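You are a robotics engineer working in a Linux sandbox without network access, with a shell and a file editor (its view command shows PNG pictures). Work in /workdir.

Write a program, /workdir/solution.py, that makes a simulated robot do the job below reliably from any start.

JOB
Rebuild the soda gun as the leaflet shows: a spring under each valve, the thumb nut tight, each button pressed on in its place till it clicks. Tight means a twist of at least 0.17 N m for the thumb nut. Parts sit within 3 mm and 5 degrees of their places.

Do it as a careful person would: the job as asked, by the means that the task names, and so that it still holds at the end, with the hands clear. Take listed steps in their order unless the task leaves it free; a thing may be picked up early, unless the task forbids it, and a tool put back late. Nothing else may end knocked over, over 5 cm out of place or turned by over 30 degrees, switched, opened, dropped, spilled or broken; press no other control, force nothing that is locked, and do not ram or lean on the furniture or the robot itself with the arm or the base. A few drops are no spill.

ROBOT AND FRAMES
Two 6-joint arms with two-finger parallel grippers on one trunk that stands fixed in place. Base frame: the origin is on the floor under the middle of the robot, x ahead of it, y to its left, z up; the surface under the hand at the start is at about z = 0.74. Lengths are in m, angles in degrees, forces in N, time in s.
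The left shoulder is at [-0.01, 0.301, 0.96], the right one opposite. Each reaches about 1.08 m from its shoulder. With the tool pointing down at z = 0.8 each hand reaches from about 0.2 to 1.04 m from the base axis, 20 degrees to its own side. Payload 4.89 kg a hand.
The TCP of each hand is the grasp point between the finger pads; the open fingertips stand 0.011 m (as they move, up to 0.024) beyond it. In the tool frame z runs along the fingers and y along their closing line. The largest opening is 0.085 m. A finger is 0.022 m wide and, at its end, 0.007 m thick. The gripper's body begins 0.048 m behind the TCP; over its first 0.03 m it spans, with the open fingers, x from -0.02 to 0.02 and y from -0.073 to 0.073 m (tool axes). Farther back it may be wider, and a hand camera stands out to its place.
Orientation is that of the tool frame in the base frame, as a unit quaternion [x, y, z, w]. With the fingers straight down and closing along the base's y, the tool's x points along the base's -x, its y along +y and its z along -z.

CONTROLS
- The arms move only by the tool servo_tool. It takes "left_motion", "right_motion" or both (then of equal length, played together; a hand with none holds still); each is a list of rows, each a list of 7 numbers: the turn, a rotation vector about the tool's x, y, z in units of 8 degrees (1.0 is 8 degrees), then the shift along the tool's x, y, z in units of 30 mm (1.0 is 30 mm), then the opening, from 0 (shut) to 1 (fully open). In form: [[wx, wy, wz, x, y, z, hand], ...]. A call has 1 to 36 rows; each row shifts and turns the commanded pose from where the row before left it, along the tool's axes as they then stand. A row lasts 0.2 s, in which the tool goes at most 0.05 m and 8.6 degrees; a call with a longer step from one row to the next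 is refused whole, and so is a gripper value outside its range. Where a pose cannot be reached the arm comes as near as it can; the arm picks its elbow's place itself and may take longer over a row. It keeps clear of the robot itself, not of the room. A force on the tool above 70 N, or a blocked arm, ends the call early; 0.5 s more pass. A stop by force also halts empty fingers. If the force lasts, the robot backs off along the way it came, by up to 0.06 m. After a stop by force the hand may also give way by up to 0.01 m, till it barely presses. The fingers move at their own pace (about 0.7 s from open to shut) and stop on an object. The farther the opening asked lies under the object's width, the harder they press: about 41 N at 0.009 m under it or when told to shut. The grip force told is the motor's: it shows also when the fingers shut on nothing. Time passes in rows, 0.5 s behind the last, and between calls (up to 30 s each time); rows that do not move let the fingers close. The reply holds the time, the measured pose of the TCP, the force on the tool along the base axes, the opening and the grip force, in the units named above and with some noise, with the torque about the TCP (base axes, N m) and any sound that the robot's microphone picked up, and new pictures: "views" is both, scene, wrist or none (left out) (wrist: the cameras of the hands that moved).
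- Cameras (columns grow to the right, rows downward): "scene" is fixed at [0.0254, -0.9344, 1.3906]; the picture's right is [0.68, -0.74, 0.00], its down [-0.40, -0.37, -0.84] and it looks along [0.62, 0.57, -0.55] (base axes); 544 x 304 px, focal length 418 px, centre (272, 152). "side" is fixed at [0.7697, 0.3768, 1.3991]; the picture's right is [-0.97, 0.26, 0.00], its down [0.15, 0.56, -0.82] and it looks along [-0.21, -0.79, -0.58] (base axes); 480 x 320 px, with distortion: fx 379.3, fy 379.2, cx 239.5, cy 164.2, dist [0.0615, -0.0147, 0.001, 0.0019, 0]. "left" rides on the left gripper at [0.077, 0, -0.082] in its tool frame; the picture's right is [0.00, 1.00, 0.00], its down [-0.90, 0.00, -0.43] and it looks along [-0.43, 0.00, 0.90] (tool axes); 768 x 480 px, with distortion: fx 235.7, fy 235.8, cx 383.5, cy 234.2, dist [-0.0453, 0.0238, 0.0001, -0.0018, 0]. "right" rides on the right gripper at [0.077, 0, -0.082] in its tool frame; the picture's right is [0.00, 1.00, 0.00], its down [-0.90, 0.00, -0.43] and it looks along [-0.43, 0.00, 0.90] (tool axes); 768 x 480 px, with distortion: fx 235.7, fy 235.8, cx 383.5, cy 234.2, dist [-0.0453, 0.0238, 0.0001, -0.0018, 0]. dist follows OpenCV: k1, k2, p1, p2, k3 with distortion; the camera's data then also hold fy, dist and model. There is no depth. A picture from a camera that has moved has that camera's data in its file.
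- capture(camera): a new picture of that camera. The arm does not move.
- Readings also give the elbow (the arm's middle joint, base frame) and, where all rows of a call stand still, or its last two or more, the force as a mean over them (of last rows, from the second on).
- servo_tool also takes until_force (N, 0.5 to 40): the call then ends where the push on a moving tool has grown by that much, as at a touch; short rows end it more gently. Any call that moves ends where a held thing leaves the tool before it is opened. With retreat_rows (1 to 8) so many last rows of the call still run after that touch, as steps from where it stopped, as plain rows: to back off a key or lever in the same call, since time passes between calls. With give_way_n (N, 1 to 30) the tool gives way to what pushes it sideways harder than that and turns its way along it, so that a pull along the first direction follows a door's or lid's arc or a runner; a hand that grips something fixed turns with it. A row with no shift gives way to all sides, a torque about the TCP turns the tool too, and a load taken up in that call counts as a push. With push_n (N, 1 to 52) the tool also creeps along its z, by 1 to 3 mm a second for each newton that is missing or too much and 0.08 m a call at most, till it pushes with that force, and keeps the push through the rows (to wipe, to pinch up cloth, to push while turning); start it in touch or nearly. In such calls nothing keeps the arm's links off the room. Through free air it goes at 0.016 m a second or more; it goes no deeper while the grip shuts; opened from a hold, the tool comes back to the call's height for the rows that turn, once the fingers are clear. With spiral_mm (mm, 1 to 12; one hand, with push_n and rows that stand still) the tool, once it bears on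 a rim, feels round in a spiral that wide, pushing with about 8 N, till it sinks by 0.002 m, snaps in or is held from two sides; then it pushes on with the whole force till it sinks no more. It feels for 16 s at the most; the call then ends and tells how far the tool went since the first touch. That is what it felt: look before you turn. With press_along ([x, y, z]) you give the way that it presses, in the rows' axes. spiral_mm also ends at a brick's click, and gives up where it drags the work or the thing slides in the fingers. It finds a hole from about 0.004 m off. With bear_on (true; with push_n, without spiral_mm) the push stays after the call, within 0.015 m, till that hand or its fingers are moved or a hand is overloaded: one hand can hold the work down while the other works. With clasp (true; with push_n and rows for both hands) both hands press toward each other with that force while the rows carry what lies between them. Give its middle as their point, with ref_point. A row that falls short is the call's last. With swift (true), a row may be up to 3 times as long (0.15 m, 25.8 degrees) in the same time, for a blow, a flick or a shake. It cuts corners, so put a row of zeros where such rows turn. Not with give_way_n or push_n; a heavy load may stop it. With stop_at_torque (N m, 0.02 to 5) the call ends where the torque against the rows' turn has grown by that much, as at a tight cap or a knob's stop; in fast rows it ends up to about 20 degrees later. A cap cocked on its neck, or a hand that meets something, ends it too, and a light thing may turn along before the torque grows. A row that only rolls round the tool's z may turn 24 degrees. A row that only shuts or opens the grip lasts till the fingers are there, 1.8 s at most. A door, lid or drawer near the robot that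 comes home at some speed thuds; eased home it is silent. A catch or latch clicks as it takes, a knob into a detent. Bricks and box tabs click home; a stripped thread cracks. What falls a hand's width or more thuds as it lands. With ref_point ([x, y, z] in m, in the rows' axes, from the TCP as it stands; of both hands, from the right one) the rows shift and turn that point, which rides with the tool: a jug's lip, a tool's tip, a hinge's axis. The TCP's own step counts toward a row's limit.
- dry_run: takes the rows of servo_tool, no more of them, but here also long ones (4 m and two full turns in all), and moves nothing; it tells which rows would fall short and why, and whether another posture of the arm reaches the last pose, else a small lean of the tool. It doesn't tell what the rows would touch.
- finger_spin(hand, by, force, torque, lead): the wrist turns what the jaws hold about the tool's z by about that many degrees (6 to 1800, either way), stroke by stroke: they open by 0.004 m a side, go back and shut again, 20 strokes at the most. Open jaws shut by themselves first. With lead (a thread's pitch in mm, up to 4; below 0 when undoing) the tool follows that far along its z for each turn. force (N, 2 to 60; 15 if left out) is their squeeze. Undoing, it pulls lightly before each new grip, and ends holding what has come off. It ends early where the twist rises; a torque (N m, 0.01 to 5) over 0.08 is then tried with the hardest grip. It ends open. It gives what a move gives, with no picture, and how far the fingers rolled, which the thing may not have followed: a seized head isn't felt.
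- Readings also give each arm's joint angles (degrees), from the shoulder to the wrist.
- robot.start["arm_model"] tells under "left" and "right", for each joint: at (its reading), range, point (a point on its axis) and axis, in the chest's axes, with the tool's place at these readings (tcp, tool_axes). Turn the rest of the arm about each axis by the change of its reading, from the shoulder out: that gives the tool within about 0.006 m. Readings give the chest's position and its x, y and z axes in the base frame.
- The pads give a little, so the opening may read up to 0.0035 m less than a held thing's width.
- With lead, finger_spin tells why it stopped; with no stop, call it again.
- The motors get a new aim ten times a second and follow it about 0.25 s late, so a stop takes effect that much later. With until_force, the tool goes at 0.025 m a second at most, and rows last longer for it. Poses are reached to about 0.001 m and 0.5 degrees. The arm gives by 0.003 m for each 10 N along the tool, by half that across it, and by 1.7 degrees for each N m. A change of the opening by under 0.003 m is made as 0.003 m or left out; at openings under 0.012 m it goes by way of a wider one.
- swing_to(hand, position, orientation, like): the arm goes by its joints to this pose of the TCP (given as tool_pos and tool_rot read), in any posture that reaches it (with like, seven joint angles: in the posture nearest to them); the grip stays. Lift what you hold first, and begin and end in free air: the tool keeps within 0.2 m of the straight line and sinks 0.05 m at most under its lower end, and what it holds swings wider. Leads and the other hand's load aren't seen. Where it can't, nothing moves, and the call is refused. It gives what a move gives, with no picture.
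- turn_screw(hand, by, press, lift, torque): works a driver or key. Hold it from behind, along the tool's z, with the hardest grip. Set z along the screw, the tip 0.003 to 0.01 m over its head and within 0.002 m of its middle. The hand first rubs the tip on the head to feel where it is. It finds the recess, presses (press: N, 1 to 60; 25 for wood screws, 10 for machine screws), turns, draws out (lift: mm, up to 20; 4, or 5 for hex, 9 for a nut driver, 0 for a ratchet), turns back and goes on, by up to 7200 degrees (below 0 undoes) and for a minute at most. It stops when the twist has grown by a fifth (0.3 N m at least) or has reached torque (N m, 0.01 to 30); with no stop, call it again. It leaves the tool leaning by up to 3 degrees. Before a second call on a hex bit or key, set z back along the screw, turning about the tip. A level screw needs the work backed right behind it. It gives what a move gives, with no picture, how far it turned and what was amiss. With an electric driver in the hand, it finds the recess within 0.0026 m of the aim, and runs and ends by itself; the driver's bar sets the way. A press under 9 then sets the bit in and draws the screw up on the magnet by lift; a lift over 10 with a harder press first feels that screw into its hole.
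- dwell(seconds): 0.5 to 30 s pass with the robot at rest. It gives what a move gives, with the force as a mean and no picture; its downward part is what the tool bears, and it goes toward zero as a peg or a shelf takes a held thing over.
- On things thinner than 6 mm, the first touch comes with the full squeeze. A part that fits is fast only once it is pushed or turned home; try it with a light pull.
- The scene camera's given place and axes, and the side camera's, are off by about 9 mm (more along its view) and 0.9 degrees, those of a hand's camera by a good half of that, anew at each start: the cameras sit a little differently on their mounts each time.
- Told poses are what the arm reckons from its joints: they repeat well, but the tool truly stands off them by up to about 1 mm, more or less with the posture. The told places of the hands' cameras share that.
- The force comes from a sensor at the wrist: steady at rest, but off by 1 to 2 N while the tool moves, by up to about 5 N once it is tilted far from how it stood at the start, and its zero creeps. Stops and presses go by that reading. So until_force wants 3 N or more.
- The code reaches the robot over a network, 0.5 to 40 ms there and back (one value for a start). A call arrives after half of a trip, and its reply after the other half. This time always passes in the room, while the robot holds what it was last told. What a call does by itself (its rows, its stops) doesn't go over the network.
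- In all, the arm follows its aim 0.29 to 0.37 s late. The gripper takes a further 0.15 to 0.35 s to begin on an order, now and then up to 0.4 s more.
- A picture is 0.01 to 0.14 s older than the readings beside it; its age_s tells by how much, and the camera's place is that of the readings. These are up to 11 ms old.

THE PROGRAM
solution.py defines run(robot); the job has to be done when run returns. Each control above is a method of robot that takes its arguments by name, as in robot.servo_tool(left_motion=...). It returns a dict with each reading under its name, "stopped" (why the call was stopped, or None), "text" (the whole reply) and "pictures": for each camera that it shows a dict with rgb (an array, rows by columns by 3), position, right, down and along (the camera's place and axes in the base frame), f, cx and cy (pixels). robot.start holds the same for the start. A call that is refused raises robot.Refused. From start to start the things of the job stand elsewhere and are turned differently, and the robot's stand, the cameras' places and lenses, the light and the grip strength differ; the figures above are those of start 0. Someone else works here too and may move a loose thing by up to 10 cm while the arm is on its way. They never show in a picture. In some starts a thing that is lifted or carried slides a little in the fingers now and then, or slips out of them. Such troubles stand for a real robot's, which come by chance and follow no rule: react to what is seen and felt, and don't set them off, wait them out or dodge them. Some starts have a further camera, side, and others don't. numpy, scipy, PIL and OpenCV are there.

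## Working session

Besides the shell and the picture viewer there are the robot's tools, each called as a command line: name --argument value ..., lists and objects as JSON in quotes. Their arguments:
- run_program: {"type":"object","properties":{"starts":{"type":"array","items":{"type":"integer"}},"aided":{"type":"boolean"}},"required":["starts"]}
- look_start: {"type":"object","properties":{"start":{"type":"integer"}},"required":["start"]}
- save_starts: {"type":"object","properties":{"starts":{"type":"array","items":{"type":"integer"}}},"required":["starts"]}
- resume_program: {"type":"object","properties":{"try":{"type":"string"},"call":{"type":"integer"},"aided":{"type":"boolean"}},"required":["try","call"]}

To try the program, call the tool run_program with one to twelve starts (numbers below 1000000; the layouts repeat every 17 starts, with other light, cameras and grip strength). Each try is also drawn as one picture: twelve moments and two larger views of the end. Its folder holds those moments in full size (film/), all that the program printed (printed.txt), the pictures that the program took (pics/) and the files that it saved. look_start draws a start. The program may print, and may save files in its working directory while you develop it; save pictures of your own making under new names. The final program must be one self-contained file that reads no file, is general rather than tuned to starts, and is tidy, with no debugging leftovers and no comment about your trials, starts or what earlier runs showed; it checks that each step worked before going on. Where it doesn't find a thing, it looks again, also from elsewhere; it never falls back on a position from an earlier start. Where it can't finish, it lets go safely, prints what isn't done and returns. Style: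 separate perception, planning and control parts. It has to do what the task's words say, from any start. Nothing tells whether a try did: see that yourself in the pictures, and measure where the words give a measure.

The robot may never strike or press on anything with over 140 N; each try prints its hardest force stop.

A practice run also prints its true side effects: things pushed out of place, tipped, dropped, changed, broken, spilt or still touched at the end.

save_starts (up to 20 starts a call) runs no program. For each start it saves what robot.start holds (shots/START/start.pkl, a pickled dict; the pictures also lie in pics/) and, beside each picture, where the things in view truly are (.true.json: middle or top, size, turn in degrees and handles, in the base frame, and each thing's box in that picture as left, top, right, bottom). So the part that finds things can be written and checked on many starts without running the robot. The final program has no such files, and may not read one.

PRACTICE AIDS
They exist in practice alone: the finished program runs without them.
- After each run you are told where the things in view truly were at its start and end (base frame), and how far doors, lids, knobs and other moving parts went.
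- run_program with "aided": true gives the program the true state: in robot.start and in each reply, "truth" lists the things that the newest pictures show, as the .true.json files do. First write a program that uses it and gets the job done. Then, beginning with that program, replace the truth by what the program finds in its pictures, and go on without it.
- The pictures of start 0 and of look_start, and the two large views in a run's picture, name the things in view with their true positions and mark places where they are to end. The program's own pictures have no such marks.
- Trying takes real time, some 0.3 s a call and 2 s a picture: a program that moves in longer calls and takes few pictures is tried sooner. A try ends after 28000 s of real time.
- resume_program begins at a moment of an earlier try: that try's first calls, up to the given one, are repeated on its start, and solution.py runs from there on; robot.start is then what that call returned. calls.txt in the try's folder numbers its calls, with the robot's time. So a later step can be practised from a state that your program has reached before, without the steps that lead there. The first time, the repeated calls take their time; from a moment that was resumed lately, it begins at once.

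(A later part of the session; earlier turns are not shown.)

```bash
cd /workdir; cat src/00_head.py src/10_view.py src/12_scene.py
```

```text
"""Rebuild the soda gun with the right arm and its hand camera.

The file has four parts: the dimensions of the things, perception (pictures to
poses), planning (reach, clearance, routes, grasps) and control (the arm and the
steps of the leaflet).  Lengths are in metres, angles in degrees.
"""
from collections import Counter
from contextlib import suppress
from dataclasses import dataclass, field, replace
from functools import cached_property, partial
from itertools import product

import cv2
import numpy as np
from scipy import ndimage as ndi
from scipy.optimize import least_squares
from scipy.spatial import cKDTree
from scipy.spatial.transform import Rotation

# ======================================================================
# Dimensions
# ======================================================================
UP = np.array([0.0, 0.0, 1.0])
TABLE_Z = 0.74

# The gun's frame: origin on its top face amid the bores, x toward the handle, z up.
GUN_HEIGHT = 0.085
BORES = np.array([[x, y, 0.0] for y in (0.014, -0.014) for x in (0.026, 0.0, -0.026)])
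BORE_RADIUS = 0.0066
STUD = np.array([0.061, 0.0, 0.0])
STUD_HEIGHT = 0.017
GUN_HEAD = ((-0.045, -0.030, -0.036), (0.078, 0.030, 0.0))
GUN_HANDLE = ((0.078, -0.024, -0.036), (0.194, 0.024, -0.003))
GUN_BOXES = [GUN_HEAD, GUN_HANDLE,
             ((-0.045, -0.021, -0.080), (0.0, 0.021, -0.036)),       # nozzle
             ((0.194, -0.016, -0.034), (0.213, 0.016, -0.002)),      # hose connector
             ((0.018, -0.038, -0.080), (0.042, 0.038, -0.012)),      # front fork of the stand
             ((0.150, -0.029, -0.080), (0.178, 0.029, -0.012)),      # rear fork
             ((0.057, -0.004, 0.0), (0.065, 0.004, STUD_HEIGHT))]    # stud
GUN_FOOT = ((-0.064, -0.044, -0.085), (0.212, 0.044, -0.080))
FOOT_SCREWS = np.array([[x, y, -0.074] for x in (-0.054, 0.202) for y in (-0.034, 0.034)])
GUN_FITTINGS = ((-0.034, -0.022, 0.0), (0.074, 0.022, 0.022))

# The plate's frame is the gun's once the plate is on; its origin is on its top face.
PLATE_HOLES = np.vstack([BORES, STUD])
PLATE_HOLE_RADIUS = 0.0036
PLATE_ENDS = (-0.044, 0.073)
PLATE_WIDTH = 0.058
PLATE_THICKNESS = 0.005
PLATE_SEAT = 0.0055     # its top face over the gun's once it is on
PLATE_REST = 0.014      # the height of the wooden rest on which it lies at first
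REST_BOXES = [((-0.031, -0.021, -0.019), (-0.019, 0.021, -0.005)),   # the rest's two rails and its floor
              ((0.049, -0.021, -0.019), (0.061, 0.021, -0.005)),
              ((-0.019, -0.021, -0.019), (0.049, 0.021, -0.0155))]

# The small parts as stacks of cylinders (radius, from, to) along their axes.
SHAPES = {"spring": [(0.006, 0.0, 0.016)],
          "spool": [(0.006, 0.0, 0.013), (0.003, 0.013, 0.028)],
          "nut": [(0.006, 0.0, 0.005), (0.0125, 0.005, 0.016)],
          "button": [(0.008, 0.0, 0.014)]}
STEM_TOP, NUT_TOP, BUTTON_TOP = 0.016, 0.022, 0.021     # of the fitted parts, over the gun's top face
NUT_ENTRY = 0.005       # how far the nut sinks onto the stud before its thread bites
SPOOL_RINGS = (0.0035, 0.0095)
# The buttons in the order of BORES, as on the leaflet.
BUTTONS = ("red", "yellow", "white", "orange", "green", "blue")
BUTTON_HUES = {"red": 2.0, "orange": 25.0, "yellow": 48.0, "green": 129.0, "blue": 220.0}
# The steps of the leaflet: what goes on, and at which bore.
STEPS = ([(name, k) for name in ("spring", "spool") for k in range(6)] + [("plate", None), ("nut", None)]
         + [(colour, k) for k, colour in enumerate(BUTTONS)])

LEAFLET_LEAN = 57.0

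# The rack's frame: origin amid its top face, x along it.
RACK_SIZE = (0.253, 0.084, 0.012)
RACK_BOX = (-np.array(RACK_SIZE) * [0.5, 0.5, 1], np.array(RACK_SIZE) * [0.5, 0.5, 0])
DIMPLES = np.array([[0.044 * (k - 2.5), y, -0.004] for k in range(6) for y in (-0.024, 0.024)])
DIMPLE_RADIUS = 0.0063

# The hand, in the tool's frame.
CAMERA_PLACE = np.array([0.0768, 0.0, -0.0817])
CAMERA_AXES = np.array([[0.0, -0.9029, -0.4298], [1.0, 0.0, 0.0], [0.0, -0.4298, 0.9029]])
FREE_SIGHT = (-17.0, 30.0)      # from the picture's edge to the fingertips, off the tool's z
MAX_OPENING = 0.085
PAD_HALF_WIDTH = 0.011

# The right arm, in the base frame.
SHOULDER = np.array([0.06, -0.42, 0.96])
NEAREST_X = 0.31
UPPER_ARM, FOREARM = 0.425, 0.392
WRIST_SIDE, WRIST_LINK, WRIST_LENGTH = 0.134, 0.0997, 0.242
LINK_RADII = (0.045, 0.045, 0.045, 0.062)       # the three pieces of the wrist, and the forearm


def fingertip(opening):
    """How far the fingertips stand beyond the TCP: the fingers swing on 57.5 mm links."""
    return np.sqrt(0.0575 ** 2 - (opening / 2 - 0.0055) ** 2) - 0.0334


def unit(vector):
    return vector / np.linalg.norm(vector)


def heading(yaw):
    return np.array([np.cos(np.radians(yaw)), np.sin(np.radians(yaw)), 0.0])


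def bearing(vector):
    return float(np.degrees(np.arctan2(vector[1], vector[0])))


def wrap(angle):
    return (angle + 180.0) % 360.0 - 180.0


def turn_about(axis, angle):
    return Rotation.from_rotvec(np.radians(angle) * np.asarray(axis, float)).as_matrix()


class Frame:
    """A rigid frame: axes in the columns of R, origin at p."""

    def __init__(self, R, p):
        self.R, self.p = np.array(R, float), np.array(p, float)

    @classmethod
    def level(cls, p, yaw):
        return cls(turn_about(UP, yaw), p)

    @property
    def yaw(self):
        return bearing(self.R[:, 0])

    def world(self, points):
        return np.asarray(points, float) @ self.R.T + self.p

    def local(self, points):
        return (np.asarray(points, float) - self.p) @ self.R


class Pose(Frame):
    """A pose of the tool with a level closing line.

    At yaw 0 the camera is on the robot's side of the hand; a positive pitch
    leans the hand so that the camera rises.
    """

    def __init__(self, p, spin=0.0, pitch=0.0):
        self.spin, self.pitch = float(spin), float(pitch)
        super().__init__(turn_about(UP, spin) @ turn_about((0, 1, 0), 180.0 + pitch), p)

    def moved(self, shift):
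        return Pose(self.p + shift, self.spin, self.pitch)

    def toward(self, other, share):
        return Pose(self.p + share * (other.p - self.p), self.spin + share * (other.spin - self.spin),
                    self.pitch + share * (other.pitch - self.pitch))


# ======================================================================
# Perception
# ======================================================================
@dataclass
class Calibration:
    """What has to be learnt about the hand camera at each start."""
    offset: np.ndarray = field(default_factory=lambda: np.zeros(3))    # of its told place from the arm's
    mount: np.ndarray = field(default_factory=lambda: np.zeros(6))     # rotation vector and shift
    white: np.ndarray = field(default_factory=lambda: np.ones(3))      # gains that make the table grey


class View:
    """One picture of the hand camera, with the camera's corrected pose."""

    def __init__(self, picture, opening, calibration):
        self.rgb = (np.asarray(picture["rgb"]) * calibration.white).astype(np.float32)
        self.gray = self.rgb.mean(axis=2)
        self.picture, self.opening = picture, opening
        self.focal = np.array([picture["f"], picture.get("fy", picture["f"])], float)
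        self.centre = np.array([picture["cx"], picture["cy"]], float)
        self.dist = np.array(picture.get("dist", np.zeros(5)), float)
        axes = np.array([picture["right"], picture["down"], picture["along"]], float).T
        self.told = Frame(Rotation.from_matrix(axes).as_matrix(), np.array(picture["position"]) - calibration.offset)
        turn = self.told.R @ Rotation.from_matrix(CAMERA_AXES).as_matrix().T
        self.tool = Frame(turn, self.told.p - turn @ CAMERA_PLACE)
        self.correct(calibration.mount)

    def correct(self, correction):
        """Apply the mount's error: a rotation vector and a shift, in the camera's axes."""
        self.camera = Frame(self.told.R @ Rotation.from_rotvec(correction[:3]).as_matrix(),
                            self.told.world(correction[3:]))
        return self

    @cached_property
    def edges(self):
        layers = zip(tones(self.rgb, 30), (0.8, 1.1, 1.1), (1.0, 0.6, 0.3))
        return edge_field([cv2.GaussianBlur(layer, (0, 0), blur) * gain for layer, blur, gain in layers])

    def scale(self, point):
        """Pixels per metre at a point."""
        return self.focal[0] / max(self.camera.local(point)[2], 0.02)

    def project(self, points):
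        q = self.camera.local(points)
        depth = np.maximum(q[..., 2], 1e-3)
        x, y = np.clip(q[..., 0] / depth, -3, 3), np.clip(q[..., 1] / depth, -3, 3)
        k1, k2, p1, p2, k3 = self.dist
        r = x * x + y * y
        gain = 1 + r * (k1 + r * (k2 + r * k3))
        bent = np.stack([x * gain + 2 * p1 * x * y + p2 * (r + 2 * x * x),
                         y * gain + p1 * (r + 2 * y * y) + 2 * p2 * x * y], axis=-1)
        return bent * self.focal + self.centre

    def rays(self, pixels):
        matrix = np.array([[self.focal[0], 0, self.centre[0]], [0, self.focal[1], self.centre[1]], [0, 0, 1]])
        flat = cv2.undistortPointsIter(np.asarray(pixels, float).reshape(-1, 1, 2), matrix, self.dist,
                                       None, None, (cv2.TERM_CRITERIA_COUNT, 30, 0)).reshape(-1, 2)
        return np.c_[flat, np.ones(len(flat))] @ self.camera.R.T

    def at_height(self, point, z):
        """Where the line of sight through a point meets the level z."""
        ray = np.asarray(point) - self.camera.p
        return self.camera.p + ray * ((z - self.camera.p[2]) / ray[..., 2:])

    def sample(self, points, image=None, interpolation=cv2.INTER_CUBIC):
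        """The picture's values at a two-dimensional array of points in space."""
        pixels = self.project(points).astype(np.float32)
        return cv2.remap(self.gray if image is None else image, pixels[..., 0], pixels[..., 1], interpolation)

    def outline(self, corners):
        """The convex hull of some points, as a polygon in the picture."""
        return cv2.convexHull(np.round(self.project(corners)).astype(np.int32))

    def visible(self, grid, solids=()):
        """Which points of a level grid are in the picture and behind neither the hand nor a convex solid."""
        mask = np.ones(self.gray.shape, np.uint8)
        for points in hand_silhouette(self.opening):
            cv2.fillConvexPoly(mask, self.outline(self.tool.world(points)), 0)
        mask[[0, -1], :] = mask[:, [0, -1]] = 0
        seen = self.sample(grid, cv2.erode(mask, np.ones((7, 7), np.uint8)), cv2.INTER_NEAREST)
        for corners in solids:
            corners = np.minimum(corners, [np.inf, np.inf, self.camera.p[2] - 0.02])
            paint(seen, grid, self.at_height(corners, grid[0, 0, 2]), 0)
        return seen > 0


def box_corners(low, high):
    return np.array([[x, y, z] for x in (low[0], high[0]) for y in (low[1], high[1]) for z in (low[2], high[2])])


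def hand_silhouette(opening):
    """Convex pieces of the gripper that the hand camera sees, in the tool's frame."""
    inner, tip = opening / 2, fingertip(opening)
    pieces = [box_corners((-0.02, -0.045, -0.075), (0.022, 0.045, -0.046))]
    for side in (1, -1):
        pad = box_corners((-0.011, inner, tip - 0.040), (0.011, inner + 0.014, tip))
        link = np.vstack([box_corners((-0.015, inner - 0.002, tip - 0.052), (0.015, inner + 0.034, tip - 0.038)),
                          box_corners((-0.019, 0.006, -0.072), (0.020, 0.078, -0.066))])
        pieces += [pad * [1, side, 1], link * [1, side, 1]]
    return pieces


def level_grid(centre, half, step):
    """A level square grid of points about a centre."""
    ticks = np.arange(-round(half / step), round(half / step) + 1) * step
    return np.stack(np.meshgrid(ticks, ticks, [0.0], indexing="ij"), axis=-1)[:, :, 0] + centre


def paint(image, grid, points, value):
    """Fill the convex hull of some points in an image that is laid out like a level grid."""
    cells = (np.asarray(points)[:, :2] - grid[0, 0, :2]) / (grid[1, 0, 0] - grid[0, 0, 0])
    hull = cv2.convexHull(np.round(16 * cells[:, ::-1].clip(-5000, 5000)).astype(np.int32))
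    return cv2.fillConvexPoly(image, hull, value, cv2.LINE_8, 4)


def fit_hole(view, centre, radius, search, normal=UP):
    """Middle and contrast of a dark round hole near `centre`, in the plane through it."""
    across = unit(np.cross(normal, [0.6, 0.8, 0.1]))
    angles = np.linspace(0, 2 * np.pi, 40, endpoint=False)
    spokes = np.outer(np.cos(angles), across) + np.outer(np.sin(angles), np.cross(normal, across))
    centre = np.array(centre, float)
    for reach in (search, 0.001, 0.0008):
        radii = radius + np.arange(-reach, reach, 1e-4)
        profile = view.sample(centre + radii[None, :, None] * spokes[:, None, :])
        profile = ndi.uniform_filter1d(profile, 3, axis=0, mode="wrap")
        slope = ndi.gaussian_filter1d(profile, 3, axis=1, order=1, mode="nearest")
        edge = radii[slope.argmax(axis=1)]
        design = np.c_[np.cos(angles), np.sin(angles), np.ones(len(angles))]
        fit = least_squares(lambda q: design @ q - edge, [0, 0, radius], loss="soft_l1", f_scale=1e-4)
        centre += fit.x[0] * across + fit.x[1] * np.cross(normal, across)
    return centre, float(np.median(np.abs(fit.fun)))


def fit_level_frame(model, seen):
    """The level frame that best carries model points onto seen ones."""
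    a, b = model - model.mean(axis=0), seen - seen.mean(axis=0)
    yaw = np.degrees(np.arctan2(np.sum(a[:, 0] * b[:, 1] - a[:, 1] * b[:, 0]), np.sum(a[:, :2] * b[:, :2])))
    frame = Frame.level(np.zeros(3), yaw)
    return Frame(frame.R, seen.mean(axis=0) - frame.world(model.mean(axis=0)))


def match_holes(view, grid, holes, radius, solids=()):
    """Search a level grid for a pattern of dark holes; returns (score, frame)."""
    step = grid[1, 0, 0] - grid[0, 0, 0]
    picture = np.log(ndi.gaussian_filter(view.sample(grid), 0.0007 / step).clip(0) + 6)
    span = int(np.ceil((radius + 0.004) / step))
    x, y = np.mgrid[-span:span + 1, -span:span + 1] * step
    distance = np.hypot(x, y)
    inside = (distance < 0.8 * radius).astype(np.float32)
    ring = (distance > radius + 0.0007) & (distance < radius + 0.0037)
    sectors = [(ring & (x * a > 0) & (y * b > 0)).astype(np.float32) for a in (1, -1) for b in (1, -1)]
    darkness = (np.min([cv2.filter2D(picture, -1, k / k.sum()) for k in sectors], axis=0)
                - cv2.filter2D(picture, -1, inside / inside.sum()))
    darkness *= view.visible(grid, solids)
    darkness = np.sqrt(darkness.clip(0, 1.0)).astype(np.float32)
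    best = (0.0, None)
    for yaw in np.arange(0, 360, 3.0):
        shifts = Frame.level(np.zeros(3), yaw).world(holes)[:, :2] / step
        layers = [cv2.warpAffine(darkness, np.float32([[1, 0, -j], [0, 1, -i]]), darkness.shape[::-1])
                  for i, j in shifts]
        score = 0.5 * (np.mean(layers, axis=0) + np.min(layers, axis=0))
        peak = np.unravel_index(score.argmax(), score.shape)
        if score[peak] > best[0]:
            best = (float(score[peak]), Frame.level(grid[peak], yaw))
    return best


def find_gun(view, near, half):
    """The gun's frame from its six empty bores, or None."""
    grid = level_grid([near[0], near[1], TABLE_Z + GUN_HEIGHT], half, 0.0015)
    score, gun = match_holes(view, grid, BORES, BORE_RADIUS)
    if score < 0.5:
        return None
    lane = np.array([[[x, y, 0.0] for x in np.linspace(0.09, 0.17, 9)] for y in (-0.008, 0.0, 0.008)])
    ahead, behind = (np.median(view.sample(gun.world(lane * [sign, 1, 1]))) for sign in (1, -1))
    if ahead > behind:
        gun = Frame.level(gun.p, gun.yaw + 180)
    return fit_level_frame(BORES, np.array([fit_hole(view, b, BORE_RADIUS, 0.003)[0] for b in gun.world(BORES)]))


def bore_pixels(view, gun, reach):
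    """Where the middles of the six bores lie in a picture, or None if they are not all clear."""
    shifts = np.concatenate([level_grid(UP * z, reach, 0.001).reshape(-1, 1, 3)
                             for z in np.linspace(-reach, reach, 7)])
    rim = np.array([heading(angle) for angle in range(0, 360, 30)]) * BORE_RADIUS
    inner, outer = (np.log(view.sample(gun.world((BORES[:, None] + k * rim).reshape(-1, 3) + shifts)).clip(0) + 6)
                    for k in (0.75, 1.25))
    shift = shifts[np.argmax((outer - inner).mean(axis=1)), 0]
    fits = [fit_hole(view, bore, BORE_RADIUS, 0.0016) for bore in gun.world(BORES + shift)]
    if max(scatter for _, scatter in fits) > 0.0005:
        return None
    return view.project(np.array([centre for centre, _ in fits]))


def calibrate(views, gun):
    """The camera mount's error and the gun's frame from pictures of the bores at several turns.

    The height of the gun's top face is taken as known.  Returns the correction,
    the frame and the residual in pixels.
    """
    def frame(q):
        return Frame.level(gun.p + [q[6], q[7], 0.0], gun.yaw + np.degrees(q[8]))

    def residual(q, seen):
        bores = frame(q).world(BORES)
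        misses = [(view.correct(q[:6]).project(bores) - pixels).ravel() for view, pixels in seen]
        return np.concatenate(misses + [5 * q[:3], 10 * q[3:6]])

    guess, error = np.zeros(9), np.inf
    for reach in (0.016, 0.004):
        seen = [(view, bore_pixels(view.correct(guess[:6]), frame(guess), reach)) for view in views]
        seen = [(view, pixels) for view, pixels in seen if pixels is not None]
        if len(seen) < 4:
            return guess[:6], frame(guess), np.inf
        fit = least_squares(residual, guess, args=(seen,), x_scale=1e-3, loss="soft_l1", f_scale=0.3)
        guess, error = fit.x, float(np.sqrt(np.mean(fit.fun ** 2)))
    return guess[:6], frame(guess), error


def white_balance(views, gun):
    """Gains that make the table in front of the gun neutral grey."""
    grid = level_grid(gun.world([0.05, 0.0, -GUN_HEIGHT]), 0.15, 0.003)
    colours = np.vstack([view.sample(grid, view.rgb)[view.visible(grid, gun_solids(gun))] for view in views])
    tint = np.median((colours + 1) / (colours + 1).mean(axis=1, keepdims=True), axis=0)
    return 110.0 / np.median(colours) / tint


def gun_solids(gun, margin=0.003):
    return [gun.world(box_corners(np.array(low) - margin, np.array(high) + margin)) for low, high in GUN_BOXES]


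def tones(rgb, floor=8):
    """Log brightness, warmth (red over blue) and greenness of white-balanced colours."""
    red, green, blue = np.moveaxis(np.log(rgb.clip(0) + floor), -1, 0)
    return np.log(rgb.clip(0).mean(axis=-1) + floor), red - blue, 2 * green - red - blue


def mosaic(views, grid, solids=()):
    """Colours of a level grid, each from the nearest view that sees it, and where any view does."""
    rgb, nearest = np.zeros(grid.shape, np.float32), np.full(grid.shape[:2], np.inf)
    for view in views:
        distance = np.where(view.visible(grid, solids), np.linalg.norm(grid - view.camera.p, axis=-1), np.inf)
        better = distance < nearest
        rgb[better], nearest[better] = view.sample(grid, view.rgb)[better], distance[better]
    seen = np.isfinite(nearest)
    rgb[~seen] = np.median(rgb[seen]) if seen.any() else 0
    return rgb, seen


def fuse(views, grid, solids, measure):
    """The mean of each view's map of a level grid, in which near views count most; and where it is known."""
    total, weights = np.zeros((2, *grid.shape[:2]))
    for view in views:
        weight = view.visible(grid, solids) / np.linalg.norm(grid - view.camera.p, axis=-1) ** 6
        total += weight * measure(view)
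        weights += weight
    return total / np.maximum(weights, 1e-9), weights > 0


def find_leaflets(views, gun):
    """The cream cards that stand on the table: for each a frame amid its lower edge, and its width."""
    grid = level_grid([gun.p[0] + 0.2, gun.p[1] + 0.2, TABLE_Z + 0.003], 0.7, 0.003)
    rgb, seen = mosaic(views, grid, gun_solids(gun))
    light, warmth, _ = tones(cv2.GaussianBlur(rgb, (0, 0), 1))
    card = seen & (warmth > 0.06) & (warmth < 0.3) & (light > np.log(100))
    card = ndi.binary_opening(ndi.binary_closing(card, iterations=1), np.ones((3, 3)))
    labels, count = ndi.label(card)
    leaflets = []
    for label in 1 + np.flatnonzero(np.bincount(labels.ravel())[1:] > 1500):
        points = grid[labels == label]
        fronts = []
        for yaw in np.arange(-40, 40.1, 0.5):
            depth = points @ heading(yaw)
            edges = depth.min() + np.arange(-0.008, 0.06, 0.001)
            nearer = np.searchsorted(np.sort(depth), edges)
            step = nearer[16:] - 2 * nearer[8:-8] + nearer[:-16]
            fronts.append((step.max(), yaw, edges[8 + step.argmax()]))
        _, yaw, edge = max(fronts)
        along = points[np.abs(points @ heading(yaw) - edge - 0.009) < 0.009] @ heading(yaw + 90)
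        low, high = np.percentile(along, [0.5, 99.5])
        middle = heading(yaw) * (edge - 0.002) + heading(yaw + 90) * (low + high) / 2 + UP * TABLE_Z
        if high - low > 0.15 and middle[0] < gun.p[0] + 0.4:
            leaflets.append((Frame.level(middle, yaw), high - low + 0.008))
    return leaflets


def leaflet_solid(frame, width, margin=0.003):
    """The corners of a leaflet on its stand, in pairs from side to side."""
    height = width / np.sqrt(2) * np.sin(np.radians(LEAFLET_LEAN))
    depth = height / np.tan(np.radians(LEAFLET_LEAN))
    section = [(-margin, 0.0), (-margin, 0.006), (depth - margin, height + 0.006), (depth + 0.02, 0.0)]
    return frame.world([[x, side * (width / 2 + margin), z] for x, z in section for side in (1, -1)])


def find_rack(views, gun, solids):
    """The frame of the flat black rack, by its outline, or None."""
    grid = level_grid([*gun.world([0.05, -0.12, 0])[:2], TABLE_Z + RACK_SIZE[2]], 0.36, 0.002)

    def slope(view, axis):
        light = cv2.GaussianBlur(np.log(view.sample(grid).clip(0) + 8), (0, 0), 0.8)
        return np.tanh(np.gradient(light, axis=axis) / 0.1)

    slopes = [fuse(views, grid, solids, partial(slope, axis=axis))[0] for axis in (0, 1)]
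    half = np.array(RACK_SIZE[:2]) / 2
    sides = [(np.linspace(half * [a, b], half * [c, d], round(half[int(a == c)] / 0.001)), [(a + c) / 2, (b + d) / 2])
             for a, b, c, d in ((1, -1, 1, 1), (-1, -1, -1, 1), (-1, 1, 1, 1), (-1, -1, 1, -1))]
    points = np.vstack([line for line, _ in sides])
    normals = np.vstack([np.tile(normal, (len(line), 1)) for line, normal in sides])
    best = (0.25, None)
    for yaw in np.arange(0, 180, 1.5):
        turn = turn_about(UP, yaw)[:2, :2]
        cells = tuple(np.round(points @ turn.T / 0.002).astype(int).T + 75)
        score = 0
        for axis in (0, 1):
            kernel = np.zeros((151, 151), np.float32)
            np.add.at(kernel, cells, normals @ turn[axis] / len(points))
            score = score + cv2.filter2D(slopes[axis], -1, kernel, borderType=cv2.BORDER_CONSTANT)
        peak = np.unravel_index(score.argmax(), score.shape)
        if score[peak] > best[0]:
            best = (float(score[peak]), Frame.level(grid[peak], yaw))
    return best[1] and refit_rack(views, best[1], solids)


def refit_rack(views, rack, solids):
    """The rack's frame, made exact by the rims of its dimples."""
    grid = level_grid(rack.p, 0.14, 0.001)
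    edges, _ = fuse(views, grid, solids, lambda view: ndi.gaussian_gradient_magnitude(view.sample(grid), 0.8))
    rims = np.array([dimple + DIMPLE_RADIUS * heading(angle) for dimple in DIMPLES for angle in range(0, 360, 20)])

    def strength(frame):
        cells = (frame.world(rims) - grid[0, 0])[:, :2] / 0.001
        return np.sqrt(ndi.map_coordinates(edges, cells.T, order=1)).mean()

    places = level_grid(rack.p, 0.007, 0.001).reshape(-1, 3)
    return max((Frame.level(place, rack.yaw + turn) for place in places for turn in np.arange(-3, 3.1, 0.5)),
               key=strength)


def find_plate(views, solids, levels=(TABLE_Z + PLATE_REST, TABLE_Z)):
    """The frame of the button plate from its seven holes, as it lies at about one of some levels, or None."""
    matches = []
    for level in levels:
        for view in views:
            centre = view.at_height(view.camera.world([0.0, -0.25, 1.0]), level + PLATE_THICKNESS)
            grid = level_grid(centre, 0.18, 0.0013)
            matches.append((*match_holes(view, grid, PLATE_HOLES, PLATE_HOLE_RADIUS, solids), view))
        for score, frame, view in sorted(matches, key=lambda match: -match[0])[:4]:
            plate = score > 0.25 and refit_plate(view, frame)
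            if plate and min(levels) - 0.005 < plate.p[2] - PLATE_THICKNESS < max(levels) + 0.009:
                return plate
    return None


def plate_pose(view, start, seen, stiffness):
    """The frame near another that puts the plate's holes where they are seen; stiffness keeps it level."""
    def frame(q):
        return Frame(Rotation.from_rotvec(q[3:]).as_matrix() @ start.R, start.p + q[:3])

    def residual(q):
        return np.r_[(view.project(frame(q).world(PLATE_HOLES)) - pixels).ravel(), stiffness * frame(q).R[:2, 2]]

    pixels = view.project(seen)
    fit = least_squares(residual, np.zeros(6), x_scale=[1, 1, 1, 20, 20, 20], loss="soft_l1", f_scale=0.7)
    return frame(fit.x), np.abs(fit.fun[:-2]).max() / view.scale(start.p)


def refit_plate(view, plate):
    """The plate's exact frame, level if that fits, from one picture of its holes; None if they don't fit."""
    for search in (0.003, 0.003, 0.0015):
        holes = [fit_hole(view, hole, PLATE_HOLE_RADIUS, search, plate.R[:, 2]) for hole in plate.world(PLATE_HOLES)]
        seen = np.array([centre for centre, _ in holes])
        plate, miss = plate_pose(view, plate, seen, 2.0)
    level, level_miss = plate_pose(view, Frame.level(plate.p, plate.yaw), seen, 1000.0)
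    if max(scatter for _, scatter in holes) > 0.0002:
        return None
    return level if level_miss < 0.00035 else plate if miss < 0.00035 else None


def plate_box(depth):
    return (PLATE_ENDS[0], -PLATE_WIDTH / 2, -depth), (PLATE_ENDS[1], PLATE_WIDTH / 2, 0.0)
```

```bash
cd /workdir; cat src/14_parts.py
```

```text
# The match below which something is no part of a kind, and the one above which it surely is.
SCORE_RANGE = {"spring": (0.42, 0.58), "spool": (0.5, 0.62), "nut": (0.56, 0.76), "button": (0.6, 0.76),
               "white": (0.46, 0.66)}


@dataclass(eq=False)
class Part:
    """A small loose part; a button goes by its colour."""
    name: str
    centre: np.ndarray
    axis: np.ndarray = field(default_factory=UP.copy)    # from its foot to its top
    score: float = 0.0

    kind = property(lambda self: "button" if self.name in BUTTONS else self.name)
    length = property(lambda self: SHAPES[self.kind][-1][2])
    body = property(lambda self: max(SHAPES[self.kind]))
    radius = property(lambda self: self.body[0])
    lying = property(lambda self: abs(self.axis[2]) < 0.5)
    upright = property(lambda self: self.axis[2] > 0.5)

    @property
    def doubt(self):
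        """From 0 for a sure find to 1 for one that barely counts."""
        least, sure = SCORE_RANGE.get(self.name, SCORE_RANGE[self.kind])
        return (sure - self.score) / (sure - least)

    def along(self, height):
        """The point of its axis at some height over its foot."""
        return self.centre + self.axis * (height - self.length / 2)

    def circle(self, radius, height, count=24):
        across = unit(np.cross(self.axis, [0.6, 0.7, 0.4]))
        angles = np.linspace(0, 2 * np.pi, count, endpoint=False)[:, None]
        return self.along(height) + radius * (np.cos(angles) * across + np.sin(angles) * np.cross(self.axis, across))

    def resting(self, level, axis):
        """The same part lying or standing on a level."""
        height = self.radius if abs(axis[2]) < 0.5 else self.length / 2
        return replace(self, centre=np.array([*self.centre[:2], level + height]), axis=axis)


def edge_field(layers):
    """Oriented edge strength that saturates at 1, as the three entries of a structure tensor."""
    across, down = ([cv2.Sobel(layer, -1, *order, scale=1 / 8) for layer in layers] for order in ((1, 0), (0, 1)))
    tensor = np.dstack([sum(a * a for a in across), sum(d * d for d in down),
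                        2 ** 0.5 * sum(a * d for a, d in zip(across, down))])
    power = tensor[..., 0] + tensor[..., 1] + 1e-12
    slope = np.sqrt(power)
    slope = (slope - 2 * np.percentile(slope[::3, ::3], 30)).clip(0)
    return (tensor * (slope / (slope + 0.025) / power)[..., None]).astype(np.float32)


def draw_part(view, part, origin, size):
    """A shaded sketch of a part and its silhouette, in a square patch of a picture."""
    canvas, silhouette = np.zeros((2, 4 * size, 4 * size), np.uint8)

    def pixels(points):
        return np.round(16 * ((view.project(points) - origin + 0.5) * 4 - 0.5)).astype(np.int32)

    def fill(image, shade, radius, *heights):
        points = np.vstack([part.circle(radius, height) for height in heights])
        cv2.fillConvexPoly(image, cv2.convexHull(pixels(points)), shade, shift=4)

    def line(shade, width, points):
        width = max(1, round(4 * width * view.scale(part.centre)))
        cv2.polylines(canvas, [pixels(points)], False, shade, width, shift=4)

    sight = view.camera.p - part.centre
    top_first = sight @ part.axis > 0
    for radius, low, high in SHAPES[part.kind][::1 if top_first else -1]:
        fill(silhouette, 255, radius, low, high)
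        if part.kind == "spring":
            for height in np.linspace(low + 0.0005, high - 0.0005, 5):
                line(130, 0.0011, part.circle(radius - 0.0006, height)[np.r_[0:24, 0]])
            continue
        end = high if top_first else low
        fill(canvas, 60, radius, low, high)
        for height in SPOOL_RINGS if part.kind == "spool" and low == 0 else ():
            ring = part.circle(radius, height)
            ring = np.roll(ring, 12 - np.argmax(ring @ sight), axis=0)
            line(0, 0.001, ring[6:19])
        fill(canvas, 90, radius, end)
        if part.kind == "button" and not top_first:
            fill(canvas, 65, 0.005, end)
        if part.kind == "nut" or part.kind == "button" and not top_first:
            fill(canvas, 0, 0.0032, end)
    sketch, silhouette = (cv2.resize(image, (size, size), interpolation=cv2.INTER_AREA).astype(np.float32) / 255
                          for image in (canvas, silhouette))
    return cv2.GaussianBlur(sketch, (0, 0), 1.1), silhouette


def match_part(view, part, shifts):
    """How well a part's edges explain a picture (0 to 1), for each of a grid of shifts."""
    scale = view.scale(part.centre)
    half, reach = int(0.027 * scale) + 4, int(1.6 * np.abs(shifts).max() * scale) + 3
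    middle = view.project(part.centre)
    origin = np.round(middle) - half
    sketch, silhouette = draw_part(view, part, origin, 2 * half + 1)
    template = edge_field([sketch])
    window = (ndi.distance_transform_edt(silhouette < 0.5) < 0.003 * scale + 1.5).astype(np.float32)
    cut = np.float32([[1, 0, reach - origin[0]], [0, 1, reach - origin[1]]])
    patch = cv2.warpAffine(view.edges, cut, (2 * (half + reach) + 1,) * 2, flags=cv2.INTER_NEAREST)
    energy = np.sum(template ** 2)
    overlap = cv2.matchTemplate(patch, template, cv2.TM_CCORR)
    present = cv2.matchTemplate(np.sum(patch ** 2, axis=2), window, cv2.TM_CCORR).clip(0)
    score = overlap / np.sqrt(energy * (present + 0.1 * energy))
    pixels = view.project(part.centre + shifts) - middle + reach
    return ndi.map_coordinates(score, [pixels[..., 1], pixels[..., 0]], order=3, mode="nearest")


def slide_part(views, part, reach):
    """The part shifted on its level to where it best explains the pictures."""
    shifts = level_grid(np.zeros(3), reach, reach / 12)
    weights = np.array([np.linalg.norm(part.centre - view.camera.p) ** -3 for view in views])
    score = sum(weight * match_part(view, part, shifts) for view, weight in zip(views, weights / weights.sum()))
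    peak = np.unravel_index(score.argmax(), score.shape)
    return replace(part, centre=part.centre + shifts[peak], score=float(score[peak]))


def socket_darkness(views, button):
    """How much darker the middle of a button's foot is than the face round it, if any picture shows that."""
    facing = [unit(button.centre - view.camera.p) @ button.axis for view in views]
    if max(facing) < 0.3:
        return 0.18
    view = views[np.argmax(facing)]
    inner, outer = (np.median(view.sample(button.circle(radius, 0.0)[None]).clip(0)) for radius in (0.0015, 0.0063))
    return np.log((outer + 6) / (inner + 6))


def right_way_round(views, part):
    """The part as it is or end for end, whichever the pictures bear out."""
    if part.kind == "spring" or part.kind == "spool" and not part.lying:
        return part
    fits = [slide_part(views, replace(part, axis=sign * part.axis), 0.004) for sign in (1, -1)]
    return max(fits, key=partial(socket_darkness, views) if part.kind == "button" else lambda fit: fit.score)


def fit_standing(views, part, scene):
    for reach in (0.011, 0.004):
        part = slide_part(views, part.resting(scene.level(part.centre, part.radius), UP), reach)
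    return right_way_round(views, part)


def fit_lying(views, part, scene):
    level = scene.level(part.centre)
    span = 180 if part.kind in ("spring", "button") else 360
    lying = max((slide_part(views, part.resting(level, heading(yaw)), 0.012) for yaw in range(0, span, 20)),
                key=lambda fit: fit.score)
    yaw = bearing(lying.axis)
    lying = max((slide_part(views, replace(lying, axis=heading(yaw + turn)), 0.003) for turn in range(-12, 13, 3)),
                key=lambda fit: fit.score)
    return right_way_round(views, lying)


def roundness(view, height):
    """Per pixel: how much there are edges in all directions within a small part's width."""
    blur = 0.0045 * view.focal[0] / (view.camera.p[2] - height)
    xx, yy, xy = np.moveaxis(cv2.GaussianBlur(view.edges, (0, 0), blur), -1, 0)
    return xx + yy - np.sqrt((xx - yy) ** 2 + 2 * xy ** 2)


def names_by_colour(view, point):
    """The parts that have the colour seen about a point."""
    grid = level_grid(point, 0.009, 0.001)
    colours = view.sample(grid, view.rgb)[np.linalg.norm(grid - point, axis=-1) < 0.009].clip(1)
    vividness = np.ptp(np.log(colours + 20), axis=1)
    colour = colours[vividness >= np.percentile(vividness, 80)].mean(axis=0)
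    hue, saturation, _ = cv2.cvtColor(np.float32([[colour / 255]]), cv2.COLOR_RGB2HSV)[0, 0]
    warm = 17 < hue < 65
    if saturation > (0.33 if warm else 0.2):
        name = min(BUTTON_HUES, key=lambda name: abs(wrap(hue - BUTTON_HUES[name])))
        if abs(wrap(hue - BUTTON_HUES[name])) > 22:
            return []
        return [name, "nut"] if warm else [name]
    return ["spool", "white"] if warm and saturation > 0.135 else ["spring", "white"]


def wiriness(view, point):
    """How much more fine detail there is within a spring's width about a point than farther out."""
    scale = view.scale(point)
    blur, half = max(1.0, 0.0006 * scale), int(0.018 * scale) + 6
    patch = cv2.getRectSubPix(view.gray, (2 * half + 1,) * 2, view.project(point).tolist())
    detail = np.abs(ndi.gaussian_laplace(np.log(patch.clip(0) + 30), blur)) * blur ** 2
    radius = np.hypot(*np.mgrid[-half:half + 1, -half:half + 1]) / scale
    return np.percentile(detail[radius < 0.0063], 60) - np.median(detail[(radius > 0.012) & (radius < 0.018)])


def best_fit(views, point, scene):
    fits = [fit_standing(views, Part(name, point), scene) for name in names_by_colour(views[0], point)]
    best = max((fit.score for fit in fits), default=0.0)
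    fits += [fit_lying(views, Part(fit.name, point), scene) for fit in fits
             if fit.score > max(0.3, best - 0.15) and best > 0.38]
    fits = [fit for fit in fits
            if fit.name != "spring" or np.median([wiriness(view, fit.centre) for view in views]) > 0.028]
    part = max(fits, key=lambda fit: fit.score - 0.04 * (fit.name == "white") - 0.015 * fit.lying, default=None)
    return part and slide_part(views, part, 0.0015)


def identify(views, point, scene):
    """The part that best explains what some pictures show about a point, or None."""
    part = best_fit(views, point, scene)
    if part and part.name not in names_by_colour(views[0], part.centre):
        part = best_fit(views, part.centre, scene)
    return None if part and part.name in ("spring", "white") and scene.at_screw(part.centre) else part


def glints(view, point):
    """Whether something about a point is much brighter than its surroundings."""
    grid = level_grid(point, 0.016, 0.0005)
    gray, inside = view.sample(grid), np.linalg.norm(grid - point, axis=-1) < 0.008
    return np.percentile(gray[inside], 97) > 1.3 * np.median(gray[~inside]) + 5


def showing(views, point, solids=()):
    """Those of some views that have a free sight of a point."""
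    return [view for view in views if view.visible(level_grid(point, 0.004, 0.004), solids).all()]


def spot_parts(views, scene, grid):
    """The small parts whose middles are about on a level grid, and which of its points could be seen."""
    height = grid[0, 0, 2]
    solids = [solid for solid in scene.solids() if solid[:, 2].max() > height and height < scene.gun.p[2]]
    response, seen = fuse(views, grid, solids, lambda view: view.sample(grid, roundness(view, height)))
    peaks = (response == ndi.maximum_filter(response, 9)) & (response > 0.17)
    parts = []
    for point in grid[1:-1, 1:-1][peaks[1:-1, 1:-1]]:
        level = scene.level(point)
        if not -0.006 < height - level < 0.02 or scene.in_clutter(point) or not scene.near < point[0] < scene.far:
            continue
        near = sorted(showing(views, point, solids), key=lambda view: np.linalg.norm(view.camera.p - point))[:3]
        if not near or (level > TABLE_Z and "spring" in names_by_colour(near[0], point)
                        and not any(glints(view, point) for view in near)):
            continue
        part = identify(near, point, scene)
        if part and part.doubt < 1:
            parts.append(part)
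    parts.sort(key=lambda part: part.doubt)
    return [part for k, part in enumerate(parts)
            if all(np.linalg.norm(part.centre - other.centre) > 0.011 for other in parts[:k])], seen


def spot_on_gun(views, scene, name):
    """The part of some name that is loose on top of the gun, or None."""
    def fitted(part):
        gaps = np.linalg.norm((scene.gun.world(BORES) - part.centre)[:, :2], axis=1)
        return not part.lying and part.kind in ("spring", "spool") and gaps.min() < 0.005

    parts, _ = spot_parts(views, scene, level_grid(scene.gun.world([0.075, 0.0, 0.008]), 0.126, 0.002))
    parts = [identify(showing(views, part.centre) or views, part.centre, scene) for part in parts if not fitted(part)]
    return min((part for part in parts if part and part.name == name and part.doubt < 1 and not fitted(part)),
               key=lambda part: part.doubt, default=None)


def find_clutter(views, scene, grid):
    """Points on top of the things that are too big for parts and are not known otherwise."""
    solids = scene.solids(0.008) + [scene.gun.world(box_corners(*GUN_FOOT) * 1.1)]
    if scene.rack:
        solids.append(scene.rack.world(box_corners(*RACK_BOX) * 1.15))
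    edges, _ = fuse(views, grid, solids, lambda view: view.sample(grid, view.edges[..., 0] + view.edges[..., 1]))
    colour, _ = fuse(views, grid, solids, lambda view: view.sample(grid, np.hypot(*tones(view.rgb)[1:])))
    labels, _ = ndi.label((edges > 0.5) | (colour > 0.4))
    spans = [max(rows.stop - rows.start, columns.stop - columns.start) for rows, columns in ndi.find_objects(labels)]
    bulky = ndi.binary_opening(colour > 0.4, np.ones((15, 15)))
    long_ones = np.isin(labels, 1 + np.flatnonzero(np.array(spans) > 55))
    heights = np.where(ndi.binary_dilation(bulky, iterations=4) & (labels > 0), 0.045,
                       np.where(long_ones, np.where(colour > 0.4, 0.035, 0.014), 0.0))
    points = np.dstack([grid[..., :2], TABLE_Z + heights])[::2, ::2]
    return points[heights[::2, ::2] > 0]


def bore_signs(view, gun, bore):
    """The brightness of thin bright lines in a bore, and that of its darker parts, as shares of the face round it."""
    grid = level_grid(np.zeros(3), 0.011, 0.0004)
    gray, radius = ndi.gaussian_filter(view.sample(gun.world(grid + bore)), 0.7), np.linalg.norm(grid, axis=-1)
    lines = ndi.white_tophat(gray, footprint=np.hypot(*np.mgrid[-4:5, -4:5]) < 4.3)
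    inside, face = radius < BORE_RADIUS - 0.0007, np.median(gray[(radius > 0.008) & (radius < 0.011)])
    return np.percentile(lines[inside], 97) / face, np.percentile(gray[inside], 30) / face


def bore_holds(view, gun, bore, name):
    """Whether a picture from above shows a glinting spring, or a pale spool, in a bore."""
    lines, darker = bore_signs(view, gun, bore)
    return lines > 0.22 if name == "spring" else darker > 0.85
```

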